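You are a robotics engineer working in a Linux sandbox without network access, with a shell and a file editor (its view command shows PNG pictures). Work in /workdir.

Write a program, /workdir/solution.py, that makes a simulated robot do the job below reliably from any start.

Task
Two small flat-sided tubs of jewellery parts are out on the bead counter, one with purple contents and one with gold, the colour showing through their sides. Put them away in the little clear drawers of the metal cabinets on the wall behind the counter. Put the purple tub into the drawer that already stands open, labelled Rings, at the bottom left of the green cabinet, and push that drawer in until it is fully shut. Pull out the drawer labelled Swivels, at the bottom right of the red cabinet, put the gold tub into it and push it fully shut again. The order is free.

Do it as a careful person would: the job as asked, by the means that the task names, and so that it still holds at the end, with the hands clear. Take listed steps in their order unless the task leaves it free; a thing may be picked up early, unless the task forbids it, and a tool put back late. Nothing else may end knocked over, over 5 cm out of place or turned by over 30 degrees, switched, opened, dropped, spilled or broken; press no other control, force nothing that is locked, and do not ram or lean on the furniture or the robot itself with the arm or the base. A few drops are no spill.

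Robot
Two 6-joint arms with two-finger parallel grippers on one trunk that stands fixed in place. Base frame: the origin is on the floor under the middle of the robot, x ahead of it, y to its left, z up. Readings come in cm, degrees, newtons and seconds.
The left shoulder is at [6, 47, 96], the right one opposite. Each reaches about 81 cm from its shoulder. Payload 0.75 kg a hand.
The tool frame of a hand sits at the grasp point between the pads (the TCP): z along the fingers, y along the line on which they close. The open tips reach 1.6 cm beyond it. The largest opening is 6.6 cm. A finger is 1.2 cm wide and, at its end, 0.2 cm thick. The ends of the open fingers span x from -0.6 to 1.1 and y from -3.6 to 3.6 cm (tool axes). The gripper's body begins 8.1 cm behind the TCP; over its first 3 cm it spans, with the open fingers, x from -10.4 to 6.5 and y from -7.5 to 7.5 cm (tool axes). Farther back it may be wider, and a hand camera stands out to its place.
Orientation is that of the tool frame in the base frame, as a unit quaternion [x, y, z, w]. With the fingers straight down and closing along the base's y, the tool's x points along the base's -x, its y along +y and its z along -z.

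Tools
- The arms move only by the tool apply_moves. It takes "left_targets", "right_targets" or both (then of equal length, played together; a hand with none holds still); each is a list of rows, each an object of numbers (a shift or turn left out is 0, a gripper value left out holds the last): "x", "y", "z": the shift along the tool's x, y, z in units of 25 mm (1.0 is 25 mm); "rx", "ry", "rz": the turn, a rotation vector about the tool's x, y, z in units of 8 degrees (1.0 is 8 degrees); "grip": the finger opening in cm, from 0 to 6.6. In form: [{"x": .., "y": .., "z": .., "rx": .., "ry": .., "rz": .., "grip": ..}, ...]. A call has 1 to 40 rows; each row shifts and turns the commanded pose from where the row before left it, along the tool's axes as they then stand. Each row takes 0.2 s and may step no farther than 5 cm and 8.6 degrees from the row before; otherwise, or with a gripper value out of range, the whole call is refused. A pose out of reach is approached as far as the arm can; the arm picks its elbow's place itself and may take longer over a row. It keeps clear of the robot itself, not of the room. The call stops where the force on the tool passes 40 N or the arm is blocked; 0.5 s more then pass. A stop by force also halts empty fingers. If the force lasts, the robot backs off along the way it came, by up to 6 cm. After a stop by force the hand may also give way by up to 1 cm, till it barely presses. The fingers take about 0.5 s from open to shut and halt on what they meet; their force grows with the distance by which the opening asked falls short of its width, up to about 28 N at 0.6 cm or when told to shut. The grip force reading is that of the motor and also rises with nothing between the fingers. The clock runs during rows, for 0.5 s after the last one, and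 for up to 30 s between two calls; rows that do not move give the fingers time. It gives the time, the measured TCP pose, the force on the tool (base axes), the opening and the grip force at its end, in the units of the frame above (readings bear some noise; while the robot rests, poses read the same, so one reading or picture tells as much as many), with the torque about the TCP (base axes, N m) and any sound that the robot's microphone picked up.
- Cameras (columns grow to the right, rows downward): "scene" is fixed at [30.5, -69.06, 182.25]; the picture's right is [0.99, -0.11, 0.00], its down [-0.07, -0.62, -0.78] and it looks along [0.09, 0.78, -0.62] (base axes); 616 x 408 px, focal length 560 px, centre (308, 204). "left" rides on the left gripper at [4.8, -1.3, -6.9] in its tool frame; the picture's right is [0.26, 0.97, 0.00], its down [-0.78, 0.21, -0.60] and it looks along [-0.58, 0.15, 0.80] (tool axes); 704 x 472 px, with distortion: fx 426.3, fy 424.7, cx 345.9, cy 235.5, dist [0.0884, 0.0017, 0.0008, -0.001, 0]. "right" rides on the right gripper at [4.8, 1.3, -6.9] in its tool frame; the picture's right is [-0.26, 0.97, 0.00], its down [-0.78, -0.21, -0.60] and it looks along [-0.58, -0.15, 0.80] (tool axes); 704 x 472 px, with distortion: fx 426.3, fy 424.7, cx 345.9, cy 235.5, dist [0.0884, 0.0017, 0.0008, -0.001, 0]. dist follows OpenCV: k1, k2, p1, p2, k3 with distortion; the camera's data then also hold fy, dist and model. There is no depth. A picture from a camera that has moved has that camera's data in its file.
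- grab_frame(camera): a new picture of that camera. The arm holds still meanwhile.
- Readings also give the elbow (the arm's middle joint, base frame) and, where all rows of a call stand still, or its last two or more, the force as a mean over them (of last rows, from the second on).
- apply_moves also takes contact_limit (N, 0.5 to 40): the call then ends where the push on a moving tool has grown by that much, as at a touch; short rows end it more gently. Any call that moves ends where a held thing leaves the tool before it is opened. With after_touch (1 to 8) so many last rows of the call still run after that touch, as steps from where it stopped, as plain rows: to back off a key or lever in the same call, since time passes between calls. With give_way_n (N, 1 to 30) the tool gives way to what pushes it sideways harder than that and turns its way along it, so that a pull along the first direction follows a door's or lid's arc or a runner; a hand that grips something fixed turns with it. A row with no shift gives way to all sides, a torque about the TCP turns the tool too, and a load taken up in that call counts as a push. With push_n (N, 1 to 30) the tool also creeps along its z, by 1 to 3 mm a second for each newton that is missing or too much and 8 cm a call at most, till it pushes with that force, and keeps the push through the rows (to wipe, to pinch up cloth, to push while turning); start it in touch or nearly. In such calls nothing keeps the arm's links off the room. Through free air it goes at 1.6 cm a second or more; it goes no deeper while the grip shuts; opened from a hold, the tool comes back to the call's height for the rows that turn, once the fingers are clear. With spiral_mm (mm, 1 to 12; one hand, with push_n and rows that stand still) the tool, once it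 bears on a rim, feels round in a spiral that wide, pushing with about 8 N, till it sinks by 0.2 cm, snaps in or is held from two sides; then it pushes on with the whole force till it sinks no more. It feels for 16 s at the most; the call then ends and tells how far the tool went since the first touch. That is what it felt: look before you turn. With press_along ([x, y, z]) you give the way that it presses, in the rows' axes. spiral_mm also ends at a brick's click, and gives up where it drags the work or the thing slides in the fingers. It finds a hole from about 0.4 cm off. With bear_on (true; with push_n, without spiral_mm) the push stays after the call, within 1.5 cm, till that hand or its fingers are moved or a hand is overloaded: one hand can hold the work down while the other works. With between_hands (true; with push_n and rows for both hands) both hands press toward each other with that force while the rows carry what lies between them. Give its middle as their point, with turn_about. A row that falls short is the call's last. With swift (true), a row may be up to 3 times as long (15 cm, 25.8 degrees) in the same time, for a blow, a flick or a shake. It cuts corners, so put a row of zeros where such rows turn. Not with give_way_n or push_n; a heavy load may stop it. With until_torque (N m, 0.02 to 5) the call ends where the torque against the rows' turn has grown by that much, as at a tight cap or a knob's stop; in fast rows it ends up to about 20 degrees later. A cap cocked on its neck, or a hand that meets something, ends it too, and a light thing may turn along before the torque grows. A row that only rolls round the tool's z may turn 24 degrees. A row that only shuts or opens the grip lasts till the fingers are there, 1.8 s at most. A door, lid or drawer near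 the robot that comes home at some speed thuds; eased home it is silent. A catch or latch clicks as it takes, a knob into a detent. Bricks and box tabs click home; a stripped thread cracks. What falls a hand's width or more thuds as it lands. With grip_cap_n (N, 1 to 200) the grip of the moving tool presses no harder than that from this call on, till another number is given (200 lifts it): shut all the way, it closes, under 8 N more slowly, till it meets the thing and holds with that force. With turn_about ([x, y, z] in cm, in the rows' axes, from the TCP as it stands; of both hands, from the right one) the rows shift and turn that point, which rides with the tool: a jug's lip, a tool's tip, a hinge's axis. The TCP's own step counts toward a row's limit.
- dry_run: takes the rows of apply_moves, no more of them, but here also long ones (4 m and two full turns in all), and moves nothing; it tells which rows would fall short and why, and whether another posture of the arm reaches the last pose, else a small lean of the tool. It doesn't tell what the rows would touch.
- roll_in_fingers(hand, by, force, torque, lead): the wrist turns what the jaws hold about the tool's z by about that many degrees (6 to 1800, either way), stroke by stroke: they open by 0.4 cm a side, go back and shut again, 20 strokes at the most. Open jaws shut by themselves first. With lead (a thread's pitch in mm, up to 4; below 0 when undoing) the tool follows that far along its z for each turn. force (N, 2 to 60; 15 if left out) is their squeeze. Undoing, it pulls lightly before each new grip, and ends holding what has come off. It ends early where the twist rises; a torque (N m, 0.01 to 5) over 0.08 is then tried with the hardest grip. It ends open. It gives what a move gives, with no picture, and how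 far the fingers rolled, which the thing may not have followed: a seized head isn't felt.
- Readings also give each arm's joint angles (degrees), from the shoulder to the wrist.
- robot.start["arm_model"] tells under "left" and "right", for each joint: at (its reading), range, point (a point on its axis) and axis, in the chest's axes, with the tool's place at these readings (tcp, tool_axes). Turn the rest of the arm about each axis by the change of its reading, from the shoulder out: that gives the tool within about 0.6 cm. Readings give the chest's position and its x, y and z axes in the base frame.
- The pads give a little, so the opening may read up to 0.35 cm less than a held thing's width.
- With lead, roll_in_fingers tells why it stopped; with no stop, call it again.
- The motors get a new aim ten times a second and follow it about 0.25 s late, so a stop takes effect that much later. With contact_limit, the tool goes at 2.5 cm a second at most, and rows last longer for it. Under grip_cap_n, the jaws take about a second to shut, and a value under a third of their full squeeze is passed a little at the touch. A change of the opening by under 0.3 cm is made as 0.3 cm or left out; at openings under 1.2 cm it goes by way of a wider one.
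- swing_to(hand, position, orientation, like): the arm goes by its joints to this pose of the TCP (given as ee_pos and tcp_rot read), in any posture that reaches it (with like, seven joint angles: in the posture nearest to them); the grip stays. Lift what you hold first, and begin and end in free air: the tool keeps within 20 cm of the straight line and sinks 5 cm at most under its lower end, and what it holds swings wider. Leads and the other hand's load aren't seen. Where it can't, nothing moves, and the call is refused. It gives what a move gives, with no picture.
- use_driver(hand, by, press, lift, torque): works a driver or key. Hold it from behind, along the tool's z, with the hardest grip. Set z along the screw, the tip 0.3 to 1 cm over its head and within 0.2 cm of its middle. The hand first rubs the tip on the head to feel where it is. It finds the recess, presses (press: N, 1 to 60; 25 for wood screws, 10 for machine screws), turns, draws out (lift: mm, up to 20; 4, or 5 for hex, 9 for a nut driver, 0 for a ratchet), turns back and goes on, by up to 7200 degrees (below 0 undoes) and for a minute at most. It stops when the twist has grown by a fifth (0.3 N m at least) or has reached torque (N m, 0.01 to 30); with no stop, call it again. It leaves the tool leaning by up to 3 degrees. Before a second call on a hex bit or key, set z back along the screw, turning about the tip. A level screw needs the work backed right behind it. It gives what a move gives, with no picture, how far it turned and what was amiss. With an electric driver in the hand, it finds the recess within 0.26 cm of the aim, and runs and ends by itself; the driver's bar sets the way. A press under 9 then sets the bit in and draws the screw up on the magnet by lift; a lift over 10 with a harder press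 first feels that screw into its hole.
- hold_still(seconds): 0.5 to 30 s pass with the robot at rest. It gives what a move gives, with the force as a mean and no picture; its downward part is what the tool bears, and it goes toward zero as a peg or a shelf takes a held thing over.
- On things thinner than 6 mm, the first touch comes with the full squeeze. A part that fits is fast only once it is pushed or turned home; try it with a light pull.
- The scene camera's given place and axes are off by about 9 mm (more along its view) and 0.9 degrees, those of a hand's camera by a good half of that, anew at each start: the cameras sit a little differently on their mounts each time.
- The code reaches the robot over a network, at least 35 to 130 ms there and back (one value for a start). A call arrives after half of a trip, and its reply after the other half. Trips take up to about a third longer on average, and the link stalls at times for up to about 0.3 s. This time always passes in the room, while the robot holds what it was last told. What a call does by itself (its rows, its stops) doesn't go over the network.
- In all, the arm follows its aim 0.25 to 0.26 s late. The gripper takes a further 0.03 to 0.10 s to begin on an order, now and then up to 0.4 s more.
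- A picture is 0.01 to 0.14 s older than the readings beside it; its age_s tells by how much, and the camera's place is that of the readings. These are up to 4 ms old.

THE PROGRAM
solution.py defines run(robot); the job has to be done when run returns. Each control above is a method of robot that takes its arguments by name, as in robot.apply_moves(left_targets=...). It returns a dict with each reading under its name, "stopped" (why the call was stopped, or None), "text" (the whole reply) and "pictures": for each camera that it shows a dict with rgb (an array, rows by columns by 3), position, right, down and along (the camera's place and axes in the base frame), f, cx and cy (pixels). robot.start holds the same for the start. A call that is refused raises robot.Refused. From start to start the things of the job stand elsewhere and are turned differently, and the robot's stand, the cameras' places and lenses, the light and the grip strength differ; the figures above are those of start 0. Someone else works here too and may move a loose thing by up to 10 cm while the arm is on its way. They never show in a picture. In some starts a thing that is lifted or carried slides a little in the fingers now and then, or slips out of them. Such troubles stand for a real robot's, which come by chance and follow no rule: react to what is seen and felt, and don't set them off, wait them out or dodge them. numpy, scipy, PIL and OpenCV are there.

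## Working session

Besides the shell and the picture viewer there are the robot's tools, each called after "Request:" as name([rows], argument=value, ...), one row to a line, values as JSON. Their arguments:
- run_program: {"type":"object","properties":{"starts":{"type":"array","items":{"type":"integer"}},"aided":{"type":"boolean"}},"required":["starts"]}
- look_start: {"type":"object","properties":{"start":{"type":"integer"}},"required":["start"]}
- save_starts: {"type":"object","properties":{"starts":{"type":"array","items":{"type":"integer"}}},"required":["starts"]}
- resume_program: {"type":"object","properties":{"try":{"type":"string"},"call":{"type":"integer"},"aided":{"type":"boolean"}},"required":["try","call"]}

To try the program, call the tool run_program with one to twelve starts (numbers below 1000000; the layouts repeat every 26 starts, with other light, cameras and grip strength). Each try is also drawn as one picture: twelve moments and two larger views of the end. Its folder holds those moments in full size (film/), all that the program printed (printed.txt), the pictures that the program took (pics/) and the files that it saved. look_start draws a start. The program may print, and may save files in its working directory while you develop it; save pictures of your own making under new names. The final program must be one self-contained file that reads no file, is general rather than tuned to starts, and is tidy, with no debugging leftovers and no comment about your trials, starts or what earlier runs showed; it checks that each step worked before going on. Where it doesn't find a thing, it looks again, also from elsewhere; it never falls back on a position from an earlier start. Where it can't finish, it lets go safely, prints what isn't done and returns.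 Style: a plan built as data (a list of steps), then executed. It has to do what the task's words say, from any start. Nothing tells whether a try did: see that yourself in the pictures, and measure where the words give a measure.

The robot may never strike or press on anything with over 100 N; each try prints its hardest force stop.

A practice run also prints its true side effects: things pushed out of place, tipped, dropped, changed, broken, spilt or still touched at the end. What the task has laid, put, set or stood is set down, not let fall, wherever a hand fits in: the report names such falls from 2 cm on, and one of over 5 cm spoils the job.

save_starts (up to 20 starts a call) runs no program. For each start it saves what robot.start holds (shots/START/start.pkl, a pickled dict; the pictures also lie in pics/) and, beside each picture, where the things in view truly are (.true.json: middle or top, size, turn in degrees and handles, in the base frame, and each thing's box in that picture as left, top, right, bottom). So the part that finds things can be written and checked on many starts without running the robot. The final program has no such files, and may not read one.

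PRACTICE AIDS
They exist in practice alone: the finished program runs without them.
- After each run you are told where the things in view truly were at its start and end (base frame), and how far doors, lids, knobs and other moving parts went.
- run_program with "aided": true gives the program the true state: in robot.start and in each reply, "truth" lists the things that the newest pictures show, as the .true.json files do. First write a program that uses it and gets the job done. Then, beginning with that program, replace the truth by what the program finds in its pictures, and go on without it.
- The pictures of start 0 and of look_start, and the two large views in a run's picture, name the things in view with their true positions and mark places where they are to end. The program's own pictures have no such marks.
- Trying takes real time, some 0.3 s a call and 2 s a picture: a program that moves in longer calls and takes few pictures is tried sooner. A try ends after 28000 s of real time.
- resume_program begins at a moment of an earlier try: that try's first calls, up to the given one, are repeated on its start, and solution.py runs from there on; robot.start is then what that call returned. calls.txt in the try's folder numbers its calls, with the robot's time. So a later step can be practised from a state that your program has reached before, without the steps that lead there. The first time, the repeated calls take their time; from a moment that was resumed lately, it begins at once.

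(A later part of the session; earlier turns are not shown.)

Request:
run_program(starts=[7001,15234,88113,123457,200002,356789,410555,562018,699999,731245,842106,990017])

```text
start 7001: the program ran to its end; ended at 197 s after 103 calls; force stops 1, the hardest at 40 N; side effects: none; picture: runs/032_start7001/film.png
truly, at the start (base frame, cm): rings tub middle [29.3, -17.9, 87.4], turned 151.0 degrees; rings compartment top [59.6, -22.8, 98.8], turned -90.0 degrees; rings drawer middle [61.4, -22.8, 100.4], slid to 11.5 (shut 0.0, open 11.5); swivels drawer middle [72.9, -8.8, 100.4], slid to 0.0 (shut 0.0, open 11.5); swivels tub middle [27.8, -2.7, 87.4], turned -169.0 degrees; spare jar cap middle [38.0, 51.0, 94.1], turned -90.0 degrees; glass gravel jar cap middle [38.0, 63.0, 94.1], turned -90.0 degrees; spare jar middle [38.0, 51.0, 90.2], turned -90.0 degrees; sequin bowl middle [38.0, 38.4, 88.8], turned 0.0 degrees; kettle lid middle [41.1, -53.5, 107.5], turned to -0.0 degrees (shut 0.0, open 82.0); glass gravel jar middle [38.0, 63.0, 90.2], turned -90.0 degrees; measuring jug middle [51.5, 65.0, 93.2], turned 0.0 degrees; bead jar cap middle [38.0, 75.0, 94.1], turned -90.0 degrees; sequin spoon middle [36.0, 24.4, 86.7], turned 0.0 degrees; bead jar middle [38.0, 75.0, 90.2], turned -90.0 degrees; fish tub middle [70.1, -31.0, 120.1], turned -89.0 degrees
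truly, at the end (base frame, cm): rings drawer middle [72.9, -22.8, 100.4], slid to -0.0 (shut 0.0, open 11.5); swivels drawer middle [72.9, -8.8, 100.4], slid to -0.0 (shut 0.0, open 11.5); swivels tub middle [70.9, -9.0, 100.3], turned -96.0 degrees; kettle lid middle [41.1, -53.5, 107.5], turned to -0.0 degrees (shut 0.0, open 82.0); spare jar cap middle [38.0, 51.0, 94.1], turned -90.0 degrees; glass gravel jar cap middle [38.0, 63.0, 94.1], turned -90.0 degrees; spare jar middle [38.0, 51.0, 90.2], turned -90.0 degrees; kettle middle [41.0, -56.3, 97.4], turned -90.0 degrees; sequin bowl middle [38.0, 38.4, 88.8], turned 0.0 degrees; glass gravel jar middle [38.0, 63.0, 90.2], turned -90.0 degrees; measuring jug middle [51.5, 65.0, 93.2], turned 0.0 degrees; bead jar cap middle [38.0, 75.0, 94.1], turned -90.0 degrees; kettle base middle [41.0, -53.2, 87.1], turned -90.0 degrees; sequin spoon middle [36.0, 24.4, 86.7], turned 0.0 degrees; paws tub middle [70.1, -47.4, 126.7], turned -91.0 degrees; boats tub middle [70.1, -39.2, 120.1], turned -92.0 degrees
truly, parts that move: rings drawer slides from 0 (shut) to 115 (open) mm: 115 at the start, -0 to 115 on the way, -0 at the end; swivels drawer slides from 0 (shut) to 115 (open) mm: 0 at the start, 0 to 112.5 on the way, -0 at the end; kettle lid turns from 0 (shut) to 82 (open) degrees: -0 at the start, -0 to -0 on the way, -0 at the end; snow drawer slides from 0 (shut) to 115 (open) mm: -0 at the start, -0 to -0 on the way, -0 at the end; wax drawer slides from 0 (shut) to 115 (open) mm: 0 at the start, 0 to 0 on the way, 0 at the end; crowns drawer slides from 0 (shut) to 115 (open) mm: 0 at the start, 0 to 0 on the way, 0 at the end; suns drawer slides from 0 (shut) to 115 (open) mm: 0 at the start, 0 to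 0 on the way, 0 at the end; labels drawer slides from 0 (shut) to 115 (open) mm: 0 at the start, 0 to 0 on the way, 0 at the end
Both tubs are put away and both drawers are shut.

start 15234: the program ran to its end; ended at 717 s after 292 calls; force stops 0; side effects: none; picture: runs/032_start15234/film.png
truly, at the start (base frame, cm): rings tub middle [36.6, -18.8, 87.4], turned -92.0 degrees; rings compartment top [59.6, -12.8, 98.8], turned -90.0 degrees; rings drawer middle [61.4, -12.8, 100.4], slid to 11.5 (shut 0.0, open 11.5); swivels drawer middle [72.9, 1.2, 100.4], slid to 0.0 (shut 0.0, open 11.5); swivels tub middle [39.1, -10.9, 87.4], turned 178.0 degrees; kettle lid middle [41.1, -43.5, 107.5], turned to -0.0 degrees (shut 0.0, open 82.0); kettle middle [41.0, -46.3, 97.4], turned -90.0 degrees; kettle switch middle [31.3, -48.7, 89.8], turned to 0.0 degrees (shut 0.0, open 14.0); spare jar cap middle [38.0, 61.0, 94.1], turned -90.0 degrees; sequin bowl middle [42.4, 43.0, 88.8], turned 0.0 degrees; spare jar middle [38.0, 61.0, 90.2], turned -90.0 degrees; kettle base middle [41.0, -43.2, 87.1], turned -90.0 degrees; glass gravel jar cap middle [38.0, 73.0, 94.1], turned -90.0 degrees; sequin spoon middle [40.4, 29.0, 86.7], turned 0.0 degrees; glass gravel jar middle [38.0, 73.0, 90.2], turned -90.0 degrees; portion cup middle [40.4, 19.0, 89.3], turned 0.0 degrees
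truly, at the end (base frame, cm): rings drawer middle [72.9, -12.8, 100.4], slid to -0.0 (shut 0.0, open 11.5); swivels drawer middle [61.4, 1.2, 100.4], slid to 11.47 (shut 0.0, open 11.5); swivels tub middle [39.1, -10.9, 87.4], turned 178.0 degrees; swivels compartment top [59.6, 1.2, 98.8], turned -90.0 degrees; kettle lid middle [41.1, -43.5, 107.5], turned to -0.0 degrees (shut 0.0, open 82.0); kettle middle [41.0, -46.3, 97.4], turned -90.0 degrees; kettle switch middle [31.3, -48.7, 89.8], turned to 0.0 degrees (shut 0.0, open 14.0); spare jar cap middle [38.0, 61.0, 94.1], turned -90.0 degrees; kettle base middle [41.0, -43.2, 87.1], turned -90.0 degrees; sequin bowl middle [42.4, 43.0, 88.8], turned 0.0 degrees; spare jar middle [38.0, 61.0, 90.2], turned -90.0 degrees; sticks tub middle [70.1, -37.4, 133.3], turned -87.0 degrees; washers drawer middle [72.9, 42.2, 126.8], slid to 0.0 (shut 0.0, open 11.5); glass gravel jar cap middle [38.0, 73.0, 94.1], turned -90.0 degrees; flowers drawer middle [72.9, -37.4, 120.2], slid to -0.0 (shut 0.0, open 11.5); moons drawer middle [72.9, 42.2, 120.2], slid to 0.0 (shut 0.0, open 11.5)
truly, parts that move: rings drawer slides from 0 (shut) to 115 (open) mm: 115 at the start, -0 to 115 on the way, -0 at the end; swivels drawer slides from 0 (shut) to 115 (open) mm: 0 at the start, 0 to 114.7 on the way, 114.7 at the end; kettle lid turns from 0 (shut) to 82 (open) degrees: -0 at the start, -0 to -0 on the way, -0 at the end; kettle switch turns from 0 (shut) to 14 (open) degrees: 0 at the start, 0 to 0 on the way, 0 at the end; snow drawer slides from 0 (shut) to 115 (open) mm: -0 at the start, -0 to -0 on the way, -0 at the end; wax drawer slides from 0 (shut) to 115 (open) mm: 0 at the start, 0 to 0 on the way, 0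 at the end; crowns drawer slides from 0 (shut) to 115 (open) mm: 0 at the start, 0 to 0 on the way, 0 at the end; suns drawer slides from 0 (shut) to 115 (open) mm: 0 at the start, 0 to 0 on the way, 0 at the end
Trying to put the gold tub into the Swivels drawer: the gold tub cannot be made out on the counter.
Trying to put the gold tub into the Swivels drawer: the gold tub cannot be made out on the counter.
Trying to put the gold tub into the Swivels drawer: the gold tub cannot be made out on the counter.
Trying to put the gold tub into the Swivels drawer: the gold tub cannot be made out on the counter.
Trying to put the gold tub into the Swivels drawer: the gold tub cannot be made out on the counter.
Trying to put the gold tub into the Swivels drawer: the gold tub cannot be made out on the counter.
Not done: put the gold tub into the Swivels drawer; shut the Swivels drawer.

start 88113: the program ran to its end; ended at 213 s after 109 calls; force stops 0; side effects: none; picture: runs/032_start88113/film.png
truly, at the start (base frame, cm): rings tub middle [30.8, -4.5, 87.4], turned -76.0 degrees; rings compartment top [59.6, -2.8, 98.8], turned -90.0 degrees; rings drawer middle [61.4, -2.8, 100.4], slid to 11.5 (shut 0.0, open 11.5); swivels drawer middle [72.9, 11.2, 100.4], slid to 0.0 (shut 0.0, open 11.5); swivels tub middle [36.1, 17.6, 87.4], turned -88.0 degrees; kettle lid middle [41.1, -33.5, 107.5], turned to -0.0 degrees (shut 0.0, open 82.0); kettle middle [41.0, -36.3, 97.4], turned -90.0 degrees; kettle switch middle [31.3, -38.7, 89.8], turned to 0.0 degrees (shut 0.0, open 14.0); spare jar cap middle [38.0, 71.0, 94.1], turned -90.0 degrees; sequin bowl middle [48.2, 53.0, 88.8], turned 0.0 degrees; kettle base middle [41.0, -33.2, 87.1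], turned -90.0 degrees; sequin spoon middle [46.2, 39.0, 86.7], turned 0.0 degrees; portion cup middle [46.2, 29.0, 89.3], turned 0.0 degrees; spare jar middle [38.0, 71.0, 90.2], turned -90.0 degrees; seals tub middle [70.1, -43.8, 113.5], turned -87.0 degrees; lockets tub middle [70.1, 44.0, 113.5], turned -88.0 degrees
truly, at the end (base frame, cm): rings tub middle [71.2, -2.7, 100.3], turned -93.0 degrees; rings drawer middle [72.9, -2.8, 100.4], slid to -0.0 (shut 0.0, open 11.5); swivels drawer middle [72.9, 11.2, 100.4], slid to -0.0 (shut 0.0, open 11.5); swivels tub middle [70.4, 11.1, 100.3], turned -85.0 degrees; kettle lid middle [41.1, -33.5, 107.5], turned to -0.0 degrees (shut 0.0, open 82.0); kettle middle [41.0, -36.3, 97.4], turned -90.0 degrees; kettle switch middle [31.3, -38.7, 89.8], turned to 0.0 degrees (shut 0.0, open 14.0); spare jar cap middle [38.0, 71.0, 94.1], turned -90.0 degrees; sequin bowl middle [48.2, 53.0, 88.8], turned 0.0 degrees; moons tub middle [70.1, 52.2, 120.1], turned -93.0 degrees; tacks tub middle [70.1, 44.0, 126.7], turned -92.0 degrees; washers tub middle [70.1, 52.2, 126.7], turned -91.0 degrees; kettle base middle [41.0, -33.2, 87.1], turned -90.0 degrees; fins tub middle [70.1, -43.8, 126.7], turned -92.0 degrees; lockets tub middle [70.1, 44.0, 113.5], turned -88.0 degrees; cameos tub middle [70.1, 52.2, 113.5], turned -89.0 degrees
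truly, parts that move: rings drawer slides from 0 (shut) to 115 (open) mm: 115 at the start, -0 to 115 on the way, -0 at the end; swivels drawer slides from 0 (shut) to 115 (open) mm: 0 at the start, 0 to 115 on the way, -0 at the end; kettle lid turns from 0 (shut) to 82 (open) degrees: -0 at the start, -0 to -0 on the way, -0 at the end; kettle switch turns from 0 (shut) to 14 (open) degrees: 0 at the start, 0 to 0 on the way, 0 at the end; snow drawer slides from 0 (shut) to 115 (open) mm: -0 at the start, -0 to -0 on the way, -0 at the end; wax drawer slides from 0 (shut) to 115 (open) mm: 0 at the start, 0 to 0 on the way, 0 at the end; crowns drawer slides from 0 (shut) to 115 (open) mm: 0 at the start, 0 to 0 on the way, 0 at the end; suns drawer slides from 0 (shut) to 115 (open) mm: 0 at the start, 0 to 0 on the way, 0 at the end
Both tubs are put away and both drawers are shut.

start 123457: the program ran to its end; ended at 204 s after 103 calls; force stops 1, the hardest at 40 N; side effects: none; picture: runs/032_start123457/film.png
truly, at the start (base frame, cm): rings tub middle [41.2, -3.5, 87.4], turned -92.0 degrees; rings compartment top [59.6, 2.2, 98.8], turned -90.0 degrees; rings drawer middle [61.4, 2.2, 100.4], slid to 11.5 (shut 0.0, open 11.5); swivels drawer middle [72.9, 16.2, 100.4], slid to 0.0 (shut 0.0, open 11.5); swivels tub middle [32.9, 10.1, 87.4], turned 137.0 degrees; swivels compartment top [71.1, 16.2, 98.8], turned -90.0 degrees; kettle lid middle [41.1, -28.5, 107.5], turned to -0.0 degrees (shut 0.0, open 82.0); kettle middle [41.0, -31.3, 97.4], turned -90.0 degrees; kettle switch middle [31.3, -33.7, 89.8], turned to 0.0 degrees (shut 0.0, open 14.0); portion cup middle [41.8, 34.0, 89.3], turned 0.0 degrees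; sequin spoon middle [41.8, 44.0, 86.7], turned 0.0 degrees; sequin bowl middle [43.8, 58.0, 88.8], turned 0.0 degrees; kettle base middle [41.0, -28.2, 87.1], turned -90.0 degrees; portion cup middle [41.8, 25.0, 89.3], turned 0.0 degrees; spare jar cap middle [38.0, 76.0, 94.1], turned -90.0 degrees; spare jar middle [38.0, 76.0, 90.2], turned -90.0 degrees
truly, at the end (base frame, cm): rings tub middle [71.4, 1.9, 100.3], turned -96.0 degrees; rings compartment top [71.1, 2.2, 98.8], turned -90.0 degrees; rings drawer middle [72.9, 2.2, 100.4], slid to -0.0 (shut 0.0, open 11.5); swivels drawer middle [72.9, 16.2, 100.4], slid to -0.0 (shut 0.0, open 11.5); swivels tub middle [71.1, 16.2, 100.3], turned -90.0 degrees; swivels compartment top [71.1, 16.2, 98.8], turned -90.0 degrees; kettle lid middle [41.1, -28.5, 107.5], turned to -0.0 degrees (shut 0.0, open 82.0); kettle middle [41.0, -31.3, 97.4], turned -90.0 degrees; kettle switch middle [31.3, -33.7, 89.8], turned to 0.0 degrees (shut 0.0, open 14.0); portion cup middle [41.8, 34.0, 89.3], turned 0.0 degrees; kettle base middle [41.0, -28.2, 87.1], turned -90.0 degrees; portion cup middle [41.8, 25.0, 89.3], turned 0.0 degrees; cords tub middle [70.1, 32.6, 113.5], turned -94.0 degrees; seals tub middle [70.1, -38.8, 113.5], turned -87.0 degrees; coins tub middle [70.1, -38.8, 106.9], turned -92.0 degrees; rhinestones tub middle [70.1, 32.6, 106.9], turned -92.0 degrees
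truly, parts that move: rings drawer slides from 0 (shut) to 115 (open) mm: 115 at the start, -0 to 115 on the way, -0 at the end; swivels drawer slides from 0 (shut) to 115 (open) mm: 0 at the start, 0 to 115 on the way, -0 at the end; kettle lid turns from 0 (shut) to 82 (open) degrees: -0 at the start, -0 to -0 on the way, -0 at the end; kettle switch turns from 0 (shut) to 14 (open) degrees: 0 at the start, 0 to 0 on the way, 0 at the end; snow drawer slides from 0 (shut) to 115 (open) mm: -0 at the start, -0 to -0 on the way, -0 at the end; wax drawer slides from 0 (shut) to 115 (open) mm: 0 at the start, 0 to 0 on the way, 0 at the end; crowns drawer slides from 0 (shut) to 115 (open) mm: 0 at the start, 0 to 0 on the way, 0 at the end; suns drawer slides from 0 (shut) to 115 (open) mm: 0 at the start, 0 to 0 on the way, 0 at the end
Both tubs are put away and both drawers are shut.

start 200002: the program ran to its end; ended at 296 s after 149 calls; force stops 0; side effects: none; picture: runs/032_start200002/film.png
truly, at the start (base frame, cm): rings tub middle [29.7, -1.1, 87.4], turned -70.0 degrees; rings compartment top [59.6, 2.2, 98.8], turned -90.0 degrees; rings drawer middle [61.4, 2.2, 100.4], slid to 11.5 (shut 0.0, open 11.5); swivels drawer middle [72.9, 16.2, 100.4], slid to 0.0 (shut 0.0, open 11.5); swivels tub middle [26.9, 16.8, 87.4], turned -74.0 degrees; swivels compartment top [71.1, 16.2, 98.8], turned -90.0 degrees; kettle lid middle [41.1, -28.5, 107.5], turned to -0.0 degrees (shut 0.0, open 82.0); kettle middle [41.0, -31.3, 97.4], turned -90.0 degrees; kettle switch middle [31.3, -33.7, 89.8], turned to 0.0 degrees (shut 0.0, open 14.0); sequin bowl middle [38.0, 54.7, 88.8], turned 0.0 degrees; sequin spoon middle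 [36.0, 40.7, 86.7], turned 0.0 degrees; portion cup middle [36.0, 30.7, 89.3], turned 0.0 degrees; kettle base middle [41.0, -28.2, 87.1], turned -90.0 degrees; spare jar cap middle [38.0, 76.0, 94.1], turned -90.0 degrees; portion cup middle [36.0, 21.7, 89.3], turned 0.0 degrees; spare jar middle [38.0, 76.0, 90.2], turned -90.0 degrees
truly, at the end (base frame, cm): rings tub middle [70.5, 1.8, 100.3], turned -96.0 degrees; rings compartment top [71.1, 2.2, 98.8], turned -90.0 degrees; rings drawer middle [72.9, 2.2, 100.4], slid to -0.0 (shut 0.0, open 11.5); swivels drawer middle [72.9, 16.2, 100.4], slid to -0.0 (shut 0.0, open 11.5); swivels tub middle [70.8, 16.0, 100.3], turned 95.0 degrees; swivels compartment top [71.1, 16.2, 98.8], turned -90.0 degrees; kettle lid middle [41.1, -28.5, 107.5], turned to -0.0 degrees (shut 0.0, open 82.0); kettle middle [41.0, -31.3, 97.4], turned -90.0 degrees; kettle switch middle [31.3, -33.7, 89.8], turned to 0.0 degrees (shut 0.0, open 14.0); sequin spoon middle [36.0, 40.7, 86.7], turned 0.0 degrees; portion cup middle [36.0, 30.7, 89.3], turned 0.0 degrees; seals tub middle [70.1, -38.8, 113.5], turned -87.0 degrees; kettle base middle [41.0, -28.2, 87.1], turned -90.0 degrees; nibs tub middle [70.1, 32.6, 126.7], turned -88.0 degrees; portion cup middle [36.0, 21.7, 89.3], turned 0.0 degrees; cords tub middle [70.1, 32.6, 113.5], turned -94.0 degrees
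truly, parts that move: rings drawer slides from 0 (shut) to 115 (open) mm: 115 at the start, -0 to 115 on the way, -0 at the end; swivels drawer slides from 0 (shut) to 115 (open) mm: 0 at the start, 0 to 111.7 on the way, -0 at the end; kettle lid turns from 0 (shut) to 82 (open) degrees: -0 at the start, -0 to -0 on the way, -0 at the end; kettle switch turns from 0 (shut) to 14 (open) degrees: 0 at the start, 0 to 0 on the way, 0 at the end; snow drawer slides from 0 (shut) to 115 (open) mm: -0 at the start, -0 to -0 on the way, -0 at the end; wax drawer slides from 0 (shut) to 115 (open) mm: 0 at the start, 0 to 0 on the way, 0 at the end; crowns drawer slides from 0 (shut) to 115 (open) mm: 0 at the start, 0 to 0 on the way, 0 at the end; suns drawer slides from 0 (shut) to 115 (open) mm: 0 at the start, 0 to 0 on the way, 0 at the end
Both tubs are put away and both drawers are shut.

start 356789: the program ran to its end; ended at 210 s after 107 calls; force stops 0; side effects: none; picture: runs/032_start356789/film.png
truly, at the start (base frame, cm): rings tub middle [30.3, 0.7, 87.4], turned 64.0 degrees; rings drawer middle [61.4, 7.2, 100.4], slid to 11.5 (shut 0.0, open 11.5); swivels drawer middle [72.9, 21.2, 100.4], slid to 0.0 (shut 0.0, open 11.5); swivels tub middle [29.6, 8.9, 87.4], turned -118.0 degrees; swivels compartment top [71.1, 21.2, 98.8], turned -90.0 degrees; kettle lid middle [41.1, -23.5, 107.5], turned to -0.0 degrees (shut 0.0, open 82.0); kettle switch middle [31.3, -28.7, 89.8], turned to 0.0 degrees (shut 0.0, open 14.0); kettle middle [41.0, -26.3, 97.4], turned -90.0 degrees; portion cup middle [47.1, 39.0, 89.3], turned 0.0 degrees; sequin spoon middle [47.1, 49.0, 86.7], turned 0.0 degrees; portion cup middle [47.1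, 30.0, 89.3], turned 0.0 degrees; sequin bowl middle [49.1, 63.0, 88.8], turned 0.0 degrees; kettle base middle [41.0, -23.2, 87.1], turned -90.0 degrees; chains tub middle [70.1, 45.8, 113.5], turned -92.0 degrees; tubes tub middle [70.1, 45.8, 120.1], turned -91.0 degrees; lockets tub middle [70.1, 54.0, 113.5], turned -88.0 degrees
truly, at the end (base frame, cm): rings tub middle [70.4, 7.0, 100.3], turned 94.0 degrees; rings drawer middle [72.9, 7.2, 100.4], slid to -0.0 (shut 0.0, open 11.5); swivels drawer middle [72.9, 21.2, 100.4], slid to -0.0 (shut 0.0, open 11.5); swivels tub middle [70.4, 21.1, 100.3], turned -89.0 degrees; swivels compartment top [71.1, 21.2, 98.8], turned -90.0 degrees; kettle lid middle [41.1, -23.5, 107.5], turned to -0.0 degrees (shut 0.0, open 82.0); kettle switch middle [31.3, -28.7, 89.8], turned to 0.0 degrees (shut 0.0, open 14.0); kettle middle [41.0, -26.3, 97.4], turned -90.0 degrees; portion cup middle [47.1, 39.0, 89.3], turned 0.0 degrees; tubes tub middle [70.1, 45.8, 120.1], turned -91.0 degrees; staples tub middle [70.1, 45.8, 126.7], turned -93.0 degrees; chains tub middle [70.1, 45.8, 113.5], turned -92.0 degrees; sequin spoon middle [47.1, 49.0, 86.7], turned 0.0 degrees; tacks tub middle [70.1, 54.0, 126.7], turned -92.0 degrees; kettle base middle [41.0, -23.2, 87.1], turned -90.0 degrees; nibs tub middle [70.1, 37.6, 126.7], turned -88.0 degrees
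truly, parts that move: rings drawer slides from 0 (shut) to 115 (open) mm: 115 at the start, -0 to 115 on the way, -0 at the end; swivels drawer slides from 0 (shut) to 115 (open) mm: 0 at the start, 0 to 115 on the way, -0 at the end; kettle lid turns from 0 (shut) to 82 (open) degrees: -0 at the start, -0 to -0 on the way, -0 at the end; kettle switch turns from 0 (shut) to 14 (open) degrees: 0 at the start, 0 to 0 on the way, 0 at the end; snow drawer slides from 0 (shut) to 115 (open) mm: -0 at the start, -0 to -0 on the way, -0 at the end; wax drawer slides from 0 (shut) to 115 (open) mm: 0 at the start, 0 to 0 on the way, 0 at the end; crowns drawer slides from 0 (shut) to 115 (open) mm: 0 at the start, 0 to 0 on the way, 0 at the end; suns drawer slides from 0 (shut) to 115 (open) mm: 0 at the start, 0 to 0 on the way, 0 at the end
Both tubs are put away and both drawers are shut.

start 410555: the program ran to its end; ended at 182 s after 97 calls; force stops 0; side effects: none; picture: runs/032_start410555/film.png
truly, at the start (base frame, cm): rings tub middle [30.9, 16.0, 87.4], turned -180.0 degrees; rings compartment top [59.6, 12.2, 98.8], turned -90.0 degrees; rings drawer middle [61.4, 12.2, 100.4], slid to 11.5 (shut 0.0, open 11.5); swivels drawer middle [72.9, 26.2, 100.4], slid to 0.0 (shut 0.0, open 11.5); swivels tub middle [30.6, 26.3, 87.4], turned 116.0 degrees; kettle lid middle [41.1, -18.5, 107.5], turned to -0.0 degrees (shut 0.0, open 82.0); kettle middle [41.0, -21.3, 97.4], turned -90.0 degrees; portion cup middle [36.0, 40.6, 89.3], turned 0.0 degrees; portion cup middle [36.0, 49.6, 89.3], turned 0.0 degrees; drops tub middle [70.1, 34.4, 120.1], turned -92.0 degrees; bugles tub middle [70.1, 26.2, 120.1], turned -92.0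 degrees; numbers tub middle [70.1, 26.2, 126.7], turned -87.0 degrees; kettle base middle [41.0, -18.2, 87.1], turned -90.0 degrees; loops tub middle [70.1, 34.4, 113.5], turned -91.0 degrees; tabs tub middle [70.1, 26.2, 113.5], turned -89.0 degrees; wheels tub middle [70.1, 34.4, 133.3], turned -89.0 degrees
truly, at the end (base frame, cm): rings tub middle [70.0, 12.2, 100.3], turned 90.0 degrees; rings drawer middle [72.9, 12.2, 100.4], slid to -0.0 (shut 0.0, open 11.5); swivels drawer middle [72.9, 26.2, 100.4], slid to -0.0 (shut 0.0, open 11.5); swivels tub middle [70.5, 26.1, 100.3], turned 97.0 degrees; kettle lid middle [41.1, -18.5, 107.5], turned to -0.0 degrees (shut 0.0, open 82.0); portion cup middle [36.0, 40.6, 89.3], turned 0.0 degrees; kettle switch middle [31.3, -23.7, 89.8], turned to 0.0 degrees (shut 0.0, open 14.0); kettle middle [41.0, -21.3, 97.4], turned -90.0 degrees; tubes tub middle [70.1, 50.8, 120.1], turned -91.0 degrees; staples tub middle [70.1, 50.8, 126.7], turned -93.0 degrees; nibs tub middle [70.1, 42.6, 126.7], turned -88.0 degrees; chains tub middle [70.1, 50.8, 113.5], turned -92.0 degrees; cords tub middle [70.1, 42.6, 113.5], turned -94.0 degrees; drops tub middle [70.1, 34.4, 120.1], turned -92.0 degrees; hinges tub middle [70.1, 50.8, 133.3], turned -89.0 degrees; knobs tub middle [70.1, 42.6, 133.3], turned -92.0 degrees
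truly, parts that move: rings drawer slides from 0 (shut) to 115 (open) mm: 115 at the start, -0 to 115 on the way, -0 at the end; swivels drawer slides from 0 (shut) to 115 (open) mm: 0 at the start, 0 to 115 on the way, -0 at the end; kettle lid turns from 0 (shut) to 82 (open) degrees: -0 at the start, -0 to -0 on the way, -0 at the end; snow drawer slides from 0 (shut) to 115 (open) mm: -0 at the start, -0 to -0 on the way, -0 at the end; wax drawer slides from 0 (shut) to 115 (open) mm: 0 at the start, 0 to 0 on the way, 0 at the end; crowns drawer slides from 0 (shut) to 115 (open) mm: 0 at the start, 0 to 0 on the way, 0 at the end; suns drawer slides from 0 (shut) to 115 (open) mm: 0 at the start, 0 to 0 on the way, 0 at the end; labels drawer slides from 0 (shut) to 115 (open) mm: 0 at the start, 0 to 0 on the way, 0 at the end
Both tubs are put away and both drawers are shut.

start 562018: the program ran to its end; ended at 209 s after 99 calls; force stops 0; side effects: none; picture: runs/032_start562018/film.png
truly, at the start (base frame, cm): rings tub middle [33.2, -26.3, 87.4], turned -34.0 degrees; rings compartment top [59.6, -22.8, 98.8], turned -90.0 degrees; rings drawer middle [61.4, -22.8, 100.4], slid to 11.5 (shut 0.0, open 11.5); swivels drawer middle [72.9, -8.8, 100.4], slid to 0.0 (shut 0.0, open 11.5); swivels tub middle [36.2, -2.6, 87.4], turned -26.0 degrees; swivels compartment top [71.1, -8.8, 98.8], turned -90.0 degrees; kettle lid middle [41.1, -53.5, 107.5], turned to -0.0 degrees (shut 0.0, open 82.0); spare jar cap middle [38.0, 51.0, 94.1], turned -90.0 degrees; kettle middle [41.0, -56.3, 97.4], turned -90.0 degrees; glass gravel jar cap middle [38.0, 63.0, 94.1], turned -90.0 degrees; spare jar middle [38.0, 51.0, 90.2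], turned -90.0 degrees; kettle switch middle [31.3, -58.7, 89.8], turned to 0.0 degrees (shut 0.0, open 14.0); kettle base middle [41.0, -53.2, 87.1], turned -90.0 degrees; glass gravel jar middle [38.0, 63.0, 90.2], turned -90.0 degrees; measuring jug middle [51.5, 65.0, 93.2], turned 0.0 degrees; bead jar cap middle [38.0, 75.0, 94.1], turned -90.0 degrees
truly, at the end (base frame, cm): rings tub middle [70.8, -22.7, 100.3], turned 88.0 degrees; rings compartment top [71.1, -22.8, 98.8], turned -90.0 degrees; rings drawer middle [72.9, -22.8, 100.4], slid to -0.0 (shut 0.0, open 11.5); swivels drawer middle [72.9, -8.8, 100.4], slid to -0.0 (shut 0.0, open 11.5); swivels tub middle [70.5, -8.7, 100.3], turned 88.0 degrees; swivels compartment top [71.1, -8.8, 98.8], turned -90.0 degrees; kettle lid middle [41.1, -53.5, 107.5], turned to -0.0 degrees (shut 0.0, open 82.0); spare jar cap middle [38.0, 51.0, 94.1], turned -90.0 degrees; spare jar middle [38.0, 51.0, 90.2], turned -90.0 degrees; glass gravel jar cap middle [38.0, 63.0, 94.1], turned -90.0 degrees; kettle middle [41.0, -56.3, 97.4], turned -90.0 degrees; glass gravel jar middle [38.0, 63.0, 90.2], turned -90.0 degrees; kettle switch middle [31.3, -58.7, 89.8], turned to 0.0 degrees (shut 0.0, open 14.0); measuring jug middle [51.5, 65.0, 93.2], turned 0.0 degrees; bead jar cap middle [38.0, 75.0, 94.1], turned -90.0 degrees; kettle base middle [41.0, -53.2, 87.1], turned -90.0 degrees
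truly, parts that move: rings drawer slides from 0 (shut) to 115 (open) mm: 115 at the start, -0 to 115 on the way, -0 at the end; swivels drawer slides from 0 (shut) to 115 (open) mm: 0 at the start, 0 to 115 on the way, -0 at the end; kettle lid turns from 0 (shut) to 82 (open) degrees: -0 at the start, -0 to -0 on the way, -0 at the end; kettle switch turns from 0 (shut) to 14 (open) degrees: 0 at the start, 0 to 0 on the way, 0 at the end; snow drawer slides from 0 (shut) to 115 (open) mm: -0 at the start, -0 to -0 on the way, -0 at the end; wax drawer slides from 0 (shut) to 115 (open) mm: 0 at the start, 0 to 0 on the way, 0 at the end; crowns drawer slides from 0 (shut) to 115 (open) mm: 0 at the start, 0 to 0 on the way, 0 at the end; suns drawer slides from 0 (shut) to 115 (open) mm: 0 at the start, 0 to 0 on the way, 0 at the end
Both tubs are put away and both drawers are shut.

start 699999: the program ran to its end; ended at 215 s after 103 calls; force stops 0; side effects: none; picture: runs/032_start699999/film.png
truly, at the start (base frame, cm): rings tub middle [32.5, -21.7, 87.4], turned 173.0 degrees; rings compartment top [59.6, -22.8, 98.8], turned -90.0 degrees; rings drawer middle [61.4, -22.8, 100.4], slid to 11.5 (shut 0.0, open 11.5); swivels drawer middle [72.9, -8.8, 100.4], slid to 0.0 (shut 0.0, open 11.5); swivels tub middle [28.0, -12.3, 87.4], turned -165.0 degrees; kettle lid middle [41.1, -53.5, 107.5], turned to -0.0 degrees (shut 0.0, open 82.0); spare jar cap middle [38.0, 51.0, 94.1], turned -90.0 degrees; kettle middle [41.0, -56.3, 97.4], turned -90.0 degrees; glass gravel jar cap middle [38.0, 63.0, 94.1], turned -90.0 degrees; spare jar middle [38.0, 51.0, 90.2], turned -90.0 degrees; kettle switch middle [31.3, -58.7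, 89.8], turned to 0.0 degrees (shut 0.0, open 14.0); kettle base middle [41.0, -53.2, 87.1], turned -90.0 degrees; glass gravel jar middle [38.0, 63.0, 90.2], turned -90.0 degrees; sequin bowl middle [41.6, 33.0, 88.8], turned 0.0 degrees; measuring jug middle [51.5, 65.0, 93.2], turned 0.0 degrees; bead jar cap middle [38.0, 75.0, 94.1], turned -90.0 degrees
truly, at the end (base frame, cm): rings drawer middle [72.9, -22.8, 100.4], slid to -0.0 (shut 0.0, open 11.5); swivels drawer middle [72.9, -8.8, 100.4], slid to -0.0 (shut 0.0, open 11.5); kettle lid middle [41.1, -53.5, 107.5], turned to -0.0 degrees (shut 0.0, open 82.0); spare jar cap middle [38.0, 51.0, 94.1], turned -90.0 degrees; glass gravel jar cap middle [38.0, 63.0, 94.1], turned -90.0 degrees; spare jar middle [38.0, 51.0, 90.2], turned -90.0 degrees; kettle middle [41.0, -56.3, 97.4], turned -90.0 degrees; glass gravel jar middle [38.0, 63.0, 90.2], turned -90.0 degrees; sequin bowl middle [41.6, 33.0, 88.8], turned 0.0 degrees; measuring jug middle [51.5, 65.0, 93.2], turned 0.0 degrees; bead jar cap middle [38.0, 75.0, 94.1], turned -90.0 degrees; kettle base middle [41.0, -53.2, 87.1], turned -90.0 degrees; boats tub middle [70.1, -39.2, 120.1], turned -92.0 degrees; bead jar middle [38.0, 75.0, 90.2], turned -90.0 degrees; noses tub middle [70.1, -39.2, 126.7], turned -90.0 degrees; clouds tub middle [70.1, -39.2, 113.5], turned -94.0 degrees
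truly, parts that move: rings drawer slides from 0 (shut) to 115 (open) mm: 115 at the start, -0 to 115 on the way, -0 at the end; swivels drawer slides from 0 (shut) to 115 (open) mm: 0 at the start, 0 to 115 on the way, -0 at the end; kettle lid turns from 0 (shut) to 82 (open) degrees: -0 at the start, -0 to -0 on the way, -0 at the end; kettle switch turns from 0 (shut) to 14 (open) degrees: 0 at the start, 0 to 0 on the way, 0 at the end; snow drawer slides from 0 (shut) to 115 (open) mm: -0 at the start, -0 to -0 on the way, -0 at the end; wax drawer slides from 0 (shut) to 115 (open) mm: 0 at the start, 0 to 0 on the way, 0 at the end; crowns drawer slides from 0 (shut) to 115 (open) mm: 0 at the start, 0 to 0 on the way, 0 at the end; suns drawer slides from 0 (shut) to 115 (open) mm: 0 at the start, 0 to 0 on the way, 0 at the end
Both tubs are put away and both drawers are shut.

start 731245: the program ran to its end; ended at 238 s after 131 calls; force stops 1, the hardest at 40 N; side effects: none; picture: runs/032_start731245/film.png
truly, at the start (base frame, cm): rings tub middle [40.5, -2.1, 87.4], turned 122.0 degrees; rings compartment top [59.6, 2.2, 98.8], turned -90.0 degrees; rings drawer middle [61.4, 2.2, 100.4], slid to 11.5 (shut 0.0, open 11.5); swivels drawer middle [72.9, 16.2, 100.4], slid to 0.0 (shut 0.0, open 11.5); swivels tub middle [34.8, 9.6, 87.4], turned -44.0 degrees; kettle lid middle [41.1, -28.5, 107.5], turned to -0.0 degrees (shut 0.0, open 82.0); kettle middle [41.0, -31.3, 97.4], turned -90.0 degrees; kettle switch middle [31.3, -33.7, 89.8], turned to 0.0 degrees (shut 0.0, open 14.0); portion cup middle [46.9, 34.0, 89.3], turned 0.0 degrees; sequin spoon middle [46.9, 44.0, 86.7], turned 0.0 degrees; sequin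 bowl middle [48.9, 58.0, 88.8], turned 0.0 degrees; kettle base middle [41.0, -28.2, 87.1], turned -90.0 degrees; spare jar cap middle [38.0, 76.0, 94.1], turned -90.0 degrees; portion cup middle [46.9, 25.0, 89.3], turned 0.0 degrees; spare jar middle [38.0, 76.0, 90.2], turned -90.0 degrees; chains tub middle [70.1, 40.8, 113.5], turned -92.0 degrees
truly, at the end (base frame, cm): rings tub middle [70.9, 1.5, 100.3], turned 84.0 degrees; rings drawer middle [72.9, 2.2, 100.4], slid to -0.0 (shut 0.0, open 11.5); swivels drawer middle [72.9, 16.2, 100.4], slid to -0.0 (shut 0.0, open 11.5); swivels tub middle [70.0, 16.2, 100.3], turned -88.0 degrees; kettle lid middle [41.1, -28.5, 107.5], turned to -0.0 degrees (shut 0.0, open 82.0); kettle middle [41.0, -31.3, 97.4], turned -90.0 degrees; kettle switch middle [31.3, -33.7, 89.8], turned to 0.0 degrees (shut 0.0, open 14.0); portion cup middle [46.9, 34.0, 89.3], turned 0.0 degrees; tacks tub middle [70.1, 49.0, 126.7], turned -92.0 degrees; tubes tub middle [70.1, 40.8, 120.1], turned -91.0 degrees; staples tub middle [70.1, 40.8, 126.7], turned -93.0 degrees; chains tub middle [70.1, 40.8, 113.5], turned -92.0 degrees; bobbins tub middle [70.1, 49.0, 133.3], turned -92.0 degrees; hinges tub middle [70.1, 40.8, 133.3], turned -89.0 degrees; cubes drawer middle [72.9, 49.0, 120.2], slid to 0.0 (shut 0.0, open 11.5); kettle base middle [41.0, -28.2, 87.1], turned -90.0 degrees
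truly, parts that move: rings drawer slides from 0 (shut) to 115 (open) mm: 115 at the start, -0 to 115 on the way, -0 at the end; swivels drawer slides from 0 (shut) to 115 (open) mm: 0 at the start, 0 to 115 on the way, -0 at the end; kettle lid turns from 0 (shut) to 82 (open) degrees: -0 at the start, -0 to -0 on the way, -0 at the end; kettle switch turns from 0 (shut) to 14 (open) degrees: 0 at the start, 0 to 0 on the way, 0 at the end; snow drawer slides from 0 (shut) to 115 (open) mm: -0 at the start, -0 to -0 on the way, -0 at the end; wax drawer slides from 0 (shut) to 115 (open) mm: 0 at the start, 0 to 0 on the way, 0 at the end; suns drawer slides from 0 (shut) to 115 (open) mm: 0 at the start, 0 to 0 on the way, 0 at the end; labels drawer slides from 0 (shut) to 115 (open) mm: 0 at the start, 0 to 0 on the way, 0 at the end
Both tubs are put away and both drawers are shut.

start 842106: the program ran to its end; ended at 307 s after 166 calls; force stops 1, the hardest at 40 N; side effects: none; picture: runs/032_start842106/film.png
truly, at the start (base frame, cm): rings tub middle [29.4, -15.7, 87.4], turned 170.0 degrees; rings compartment top [59.6, -12.8, 98.8], turned -90.0 degrees; rings drawer middle [61.4, -12.8, 100.4], slid to 11.5 (shut 0.0, open 11.5); swivels drawer middle [72.9, 1.2, 100.4], slid to 0.0 (shut 0.0, open 11.5); swivels tub middle [34.9, -6.0, 87.4], turned -103.0 degrees; kettle lid middle [41.1, -43.5, 107.5], turned to -0.0 degrees (shut 0.0, open 82.0); kettle middle [41.0, -46.3, 97.4], turned -90.0 degrees; kettle switch middle [31.3, -48.7, 89.8], turned to 0.0 degrees (shut 0.0, open 14.0); spare jar cap middle [38.0, 61.0, 94.1], turned -90.0 degrees; spare jar middle [38.0, 61.0, 90.2], turned -90.0 degrees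; kettle base middle [41.0, -43.2, 87.1], turned -90.0 degrees; sequin bowl middle [48.7, 43.0, 88.8], turned 0.0 degrees; glass gravel jar cap middle [38.0, 73.0, 94.1], turned -90.0 degrees; glass gravel jar middle [38.0, 73.0, 90.2], turned -90.0 degrees; sequin spoon middle [46.7, 29.0, 86.7], turned 0.0 degrees; frames tub middle [70.1, -45.6, 113.5], turned -94.0 degrees
truly, at the end (base frame, cm): rings tub middle [70.3, -12.6, 100.3], turned 90.0 degrees; rings drawer middle [72.9, -12.8, 100.4], slid to -0.0 (shut 0.0, open 11.5); swivels drawer middle [72.9, 1.2, 100.4], slid to -0.0 (shut 0.0, open 11.5); swivels tub middle [71.3, 0.3, 100.3], turned -88.0 degrees; kettle lid middle [41.1, -43.5, 107.5], turned to -0.0 degrees (shut 0.0, open 82.0); kettle middle [41.0, -46.3, 97.4], turned -90.0 degrees; spare jar cap middle [38.0, 61.0, 94.1], turned -90.0 degrees; kettle switch middle [31.3, -48.7, 89.8], turned to 0.0 degrees (shut 0.0, open 14.0); spare jar middle [38.0, 61.0, 90.2], turned -90.0 degrees; kettle base middle [41.0, -43.2, 87.1], turned -90.0 degrees; sequin bowl middle [48.7, 43.0, 88.8], turned 0.0 degrees; glass gravel jar cap middle [38.0, 73.0, 94.1], turned -90.0 degrees; berries tub middle [70.1, -45.6, 120.1], turned -87.0 degrees; moons tub middle [70.1, 42.2, 120.1], turned -93.0 degrees; wings tub middle [70.1, -45.6, 126.7], turned -92.0 degrees; frames tub middle [70.1, -45.6, 113.5], turned -94.0 degrees
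truly, parts that move: rings drawer slides from 0 (shut) to 115 (open) mm: 115 at the start, -0 to 115 on the way, -0 at the end; swivels drawer slides from 0 (shut) to 115 (open) mm: 0 at the start, 0 to 115 on the way, -0 at the end; kettle lid turns from 0 (shut) to 82 (open) degrees: -0 at the start, -0 to -0 on the way, -0 at the end; kettle switch turns from 0 (shut) to 14 (open) degrees: 0 at the start, 0 to 0 on the way, 0 at the end; snow drawer slides from 0 (shut) to 115 (open) mm: -0 at the start, -0 to -0 on the way, -0 at the end; wax drawer slides from 0 (shut) to 115 (open) mm: 0 at the start, 0 to 0 on the way, 0 at the end; crowns drawer slides from 0 (shut) to 115 (open) mm: 0 at the start, 0 to 0 on the way, 0 at the end; suns drawer slides from 0 (shut) to 115 (open) mm: 0 at the start, 0 to 0 on the way, 0 at the end
Trying to put the purple tub into the Rings drawer: the tub slipped out of the fingers.
Both tubs are put away and both drawers are shut.

start 990017: the program ran to its end; ended at 182 s after 101 calls; force stops 0; side effects: none; picture: runs/032_start990017/film.png
truly, at the start (base frame, cm): rings tub middle [30.9, 16.0, 87.4], turned -180.0 degrees; rings compartment top [59.6, 12.2, 98.8], turned -90.0 degrees; rings drawer middle [61.4, 12.2, 100.4], slid to 11.5 (shut 0.0, open 11.5); swivels drawer middle [72.9, 26.2, 100.4], slid to 0.0 (shut 0.0, open 11.5); swivels tub middle [30.6, 26.3, 87.4], turned 116.0 degrees; kettle lid middle [41.1, -18.5, 107.5], turned to -0.0 degrees (shut 0.0, open 82.0); kettle middle [41.0, -21.3, 97.4], turned -90.0 degrees; portion cup middle [36.0, 40.6, 89.3], turned 0.0 degrees; kettle base middle [41.0, -18.2, 87.1], turned -90.0 degrees; bugles tub middle [70.1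, 26.2, 120.1], turned -92.0 degrees; numbers tub middle [70.1, 26.2, 126.7], turned -87.0 degrees; portion cup middle [36.0, 49.6, 89.3], turned 0.0 degrees; tabs tub middle [70.1, 26.2, 113.5], turned -89.0 degrees; axles tub middle [70.1, 26.2, 133.3], turned -91.0 degrees; coins tub middle [70.1, -28.8, 106.9], turned -92.0 degrees; suckers tub middle [70.1, 12.2, 126.7], turned -95.0 degrees
truly, at the end (base frame, cm): rings tub middle [70.0, 12.2, 100.3], turned 86.0 degrees; rings drawer middle [72.9, 12.2, 100.4], slid to -0.0 (shut 0.0, open 11.5); swivels drawer middle [72.9, 26.2, 100.4], slid to -0.0 (shut 0.0, open 11.5); swivels tub middle [70.4, 26.0, 100.3], turned 101.0 degrees; kettle lid middle [41.1, -18.5, 107.5], turned to -0.0 degrees (shut 0.0, open 82.0); kettle switch middle [31.3, -23.7, 89.8], turned to 0.0 degrees (shut 0.0, open 14.0); kettle middle [41.0, -21.3, 97.4], turned -90.0 degrees; tubes tub middle [70.1, 50.8, 120.1], turned -91.0 degrees; staples tub middle [70.1, 50.8, 126.7], turned -93.0 degrees; nibs tub middle [70.1, 42.6, 126.7], turned -88.0 degrees; cords tub middle [70.1, 42.6, 113.5], turned -94.0 degrees; drops tub middle [70.1, 34.4, 120.1], turned -92.0 degrees; knobs tub middle [70.1, 42.6, 133.3], turned -92.0 degrees; rhinestones tub middle [70.1, 42.6, 106.9], turned -92.0 degrees; loops tub middle [70.1, 34.4, 113.5], turned -91.0 degrees; tubes drawer middle [72.9, 50.8, 120.2], slid to -0.0 (shut 0.0, open 11.5)
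truly, parts that move: rings drawer slides from 0 (shut) to 115 (open) mm: 115 at the start, -0 to 115 on the way, -0 at the end; swivels drawer slides from 0 (shut) to 115 (open) mm: 0 at the start, 0 to 115 on the way, -0 at the end; kettle lid turns from 0 (shut) to 82 (open) degrees: -0 at the start, -0 to -0 on the way, -0 at the end; snow drawer slides from 0 (shut) to 115 (open) mm: -0 at the start, -0 to -0 on the way, -0 at the end; wax drawer slides from 0 (shut) to 115 (open) mm: 0 at the start, 0 to 0 on the way, 0 at the end; crowns drawer slides from 0 (shut) to 115 (open) mm: 0 at the start, 0 to 0 on the way, 0 at the end; suns drawer slides from 0 (shut) to 115 (open) mm: 0 at the start, 0 to 0 on the way, 0 at the end; labels drawer slides from 0 (shut) to 115 (open) mm: 0 at the start, 0 to 0 on the way, 0 at the end
Both tubs are put away and both drawers are shut.
```

```bash
cd /workdir; cp solution.py dev/solution_run032.py; rm -rf src_v5; cp -r src src_v5; python - <<'E'
import glob, os
from PIL import Image, ImageDraw
fs=sorted(glob.glob('/workdir/runs/032_start15234/pics/*.png'))
names=[os.path.basename(f)[:-4] for f in fs]
k=[i for i,n in enumerate(names) if 'scene' in n and int(n[:3])>60][0]
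print(names[:k+16])
W=4; sheet=Image.new('RGB',(352*W,236*3))
sel=[fs[k]]+[f for f in fs[k+1:k+18] if 'scene' not in f][:8]+[f for f in fs[3:k] if 'scene' not in f][1:4]
for i,f in enumerate(sel[:12]):
    im=Image.open(f).convert('RGB').resize((352,236)); ImageDraw.Draw(im).text((3,3),os.path.basename(f),fill=(255,255,0)); sheet.paste(im,(352*(i%W),236*(i//W)))
sheet.save('/workdir/dev/fail_15234.png')
E
```

```text
['000_left', '000_right', '000_scene', '001_scene', '002_scene', '005_right', '009_right', '012_right', '020_right', '022_right', '025_right', '027_right', '036_right', '039_right', '051_right', '057_left', '061_left', '067_left', '080_left', '081_scene', '085_right', '086_scene', '088_right', '089_scene', '092_left', '093_scene', '096_right', '098_scene', '100_right', '101_scene', '104_left', '105_scene', '108_right', '110_scene', '113_left']
```

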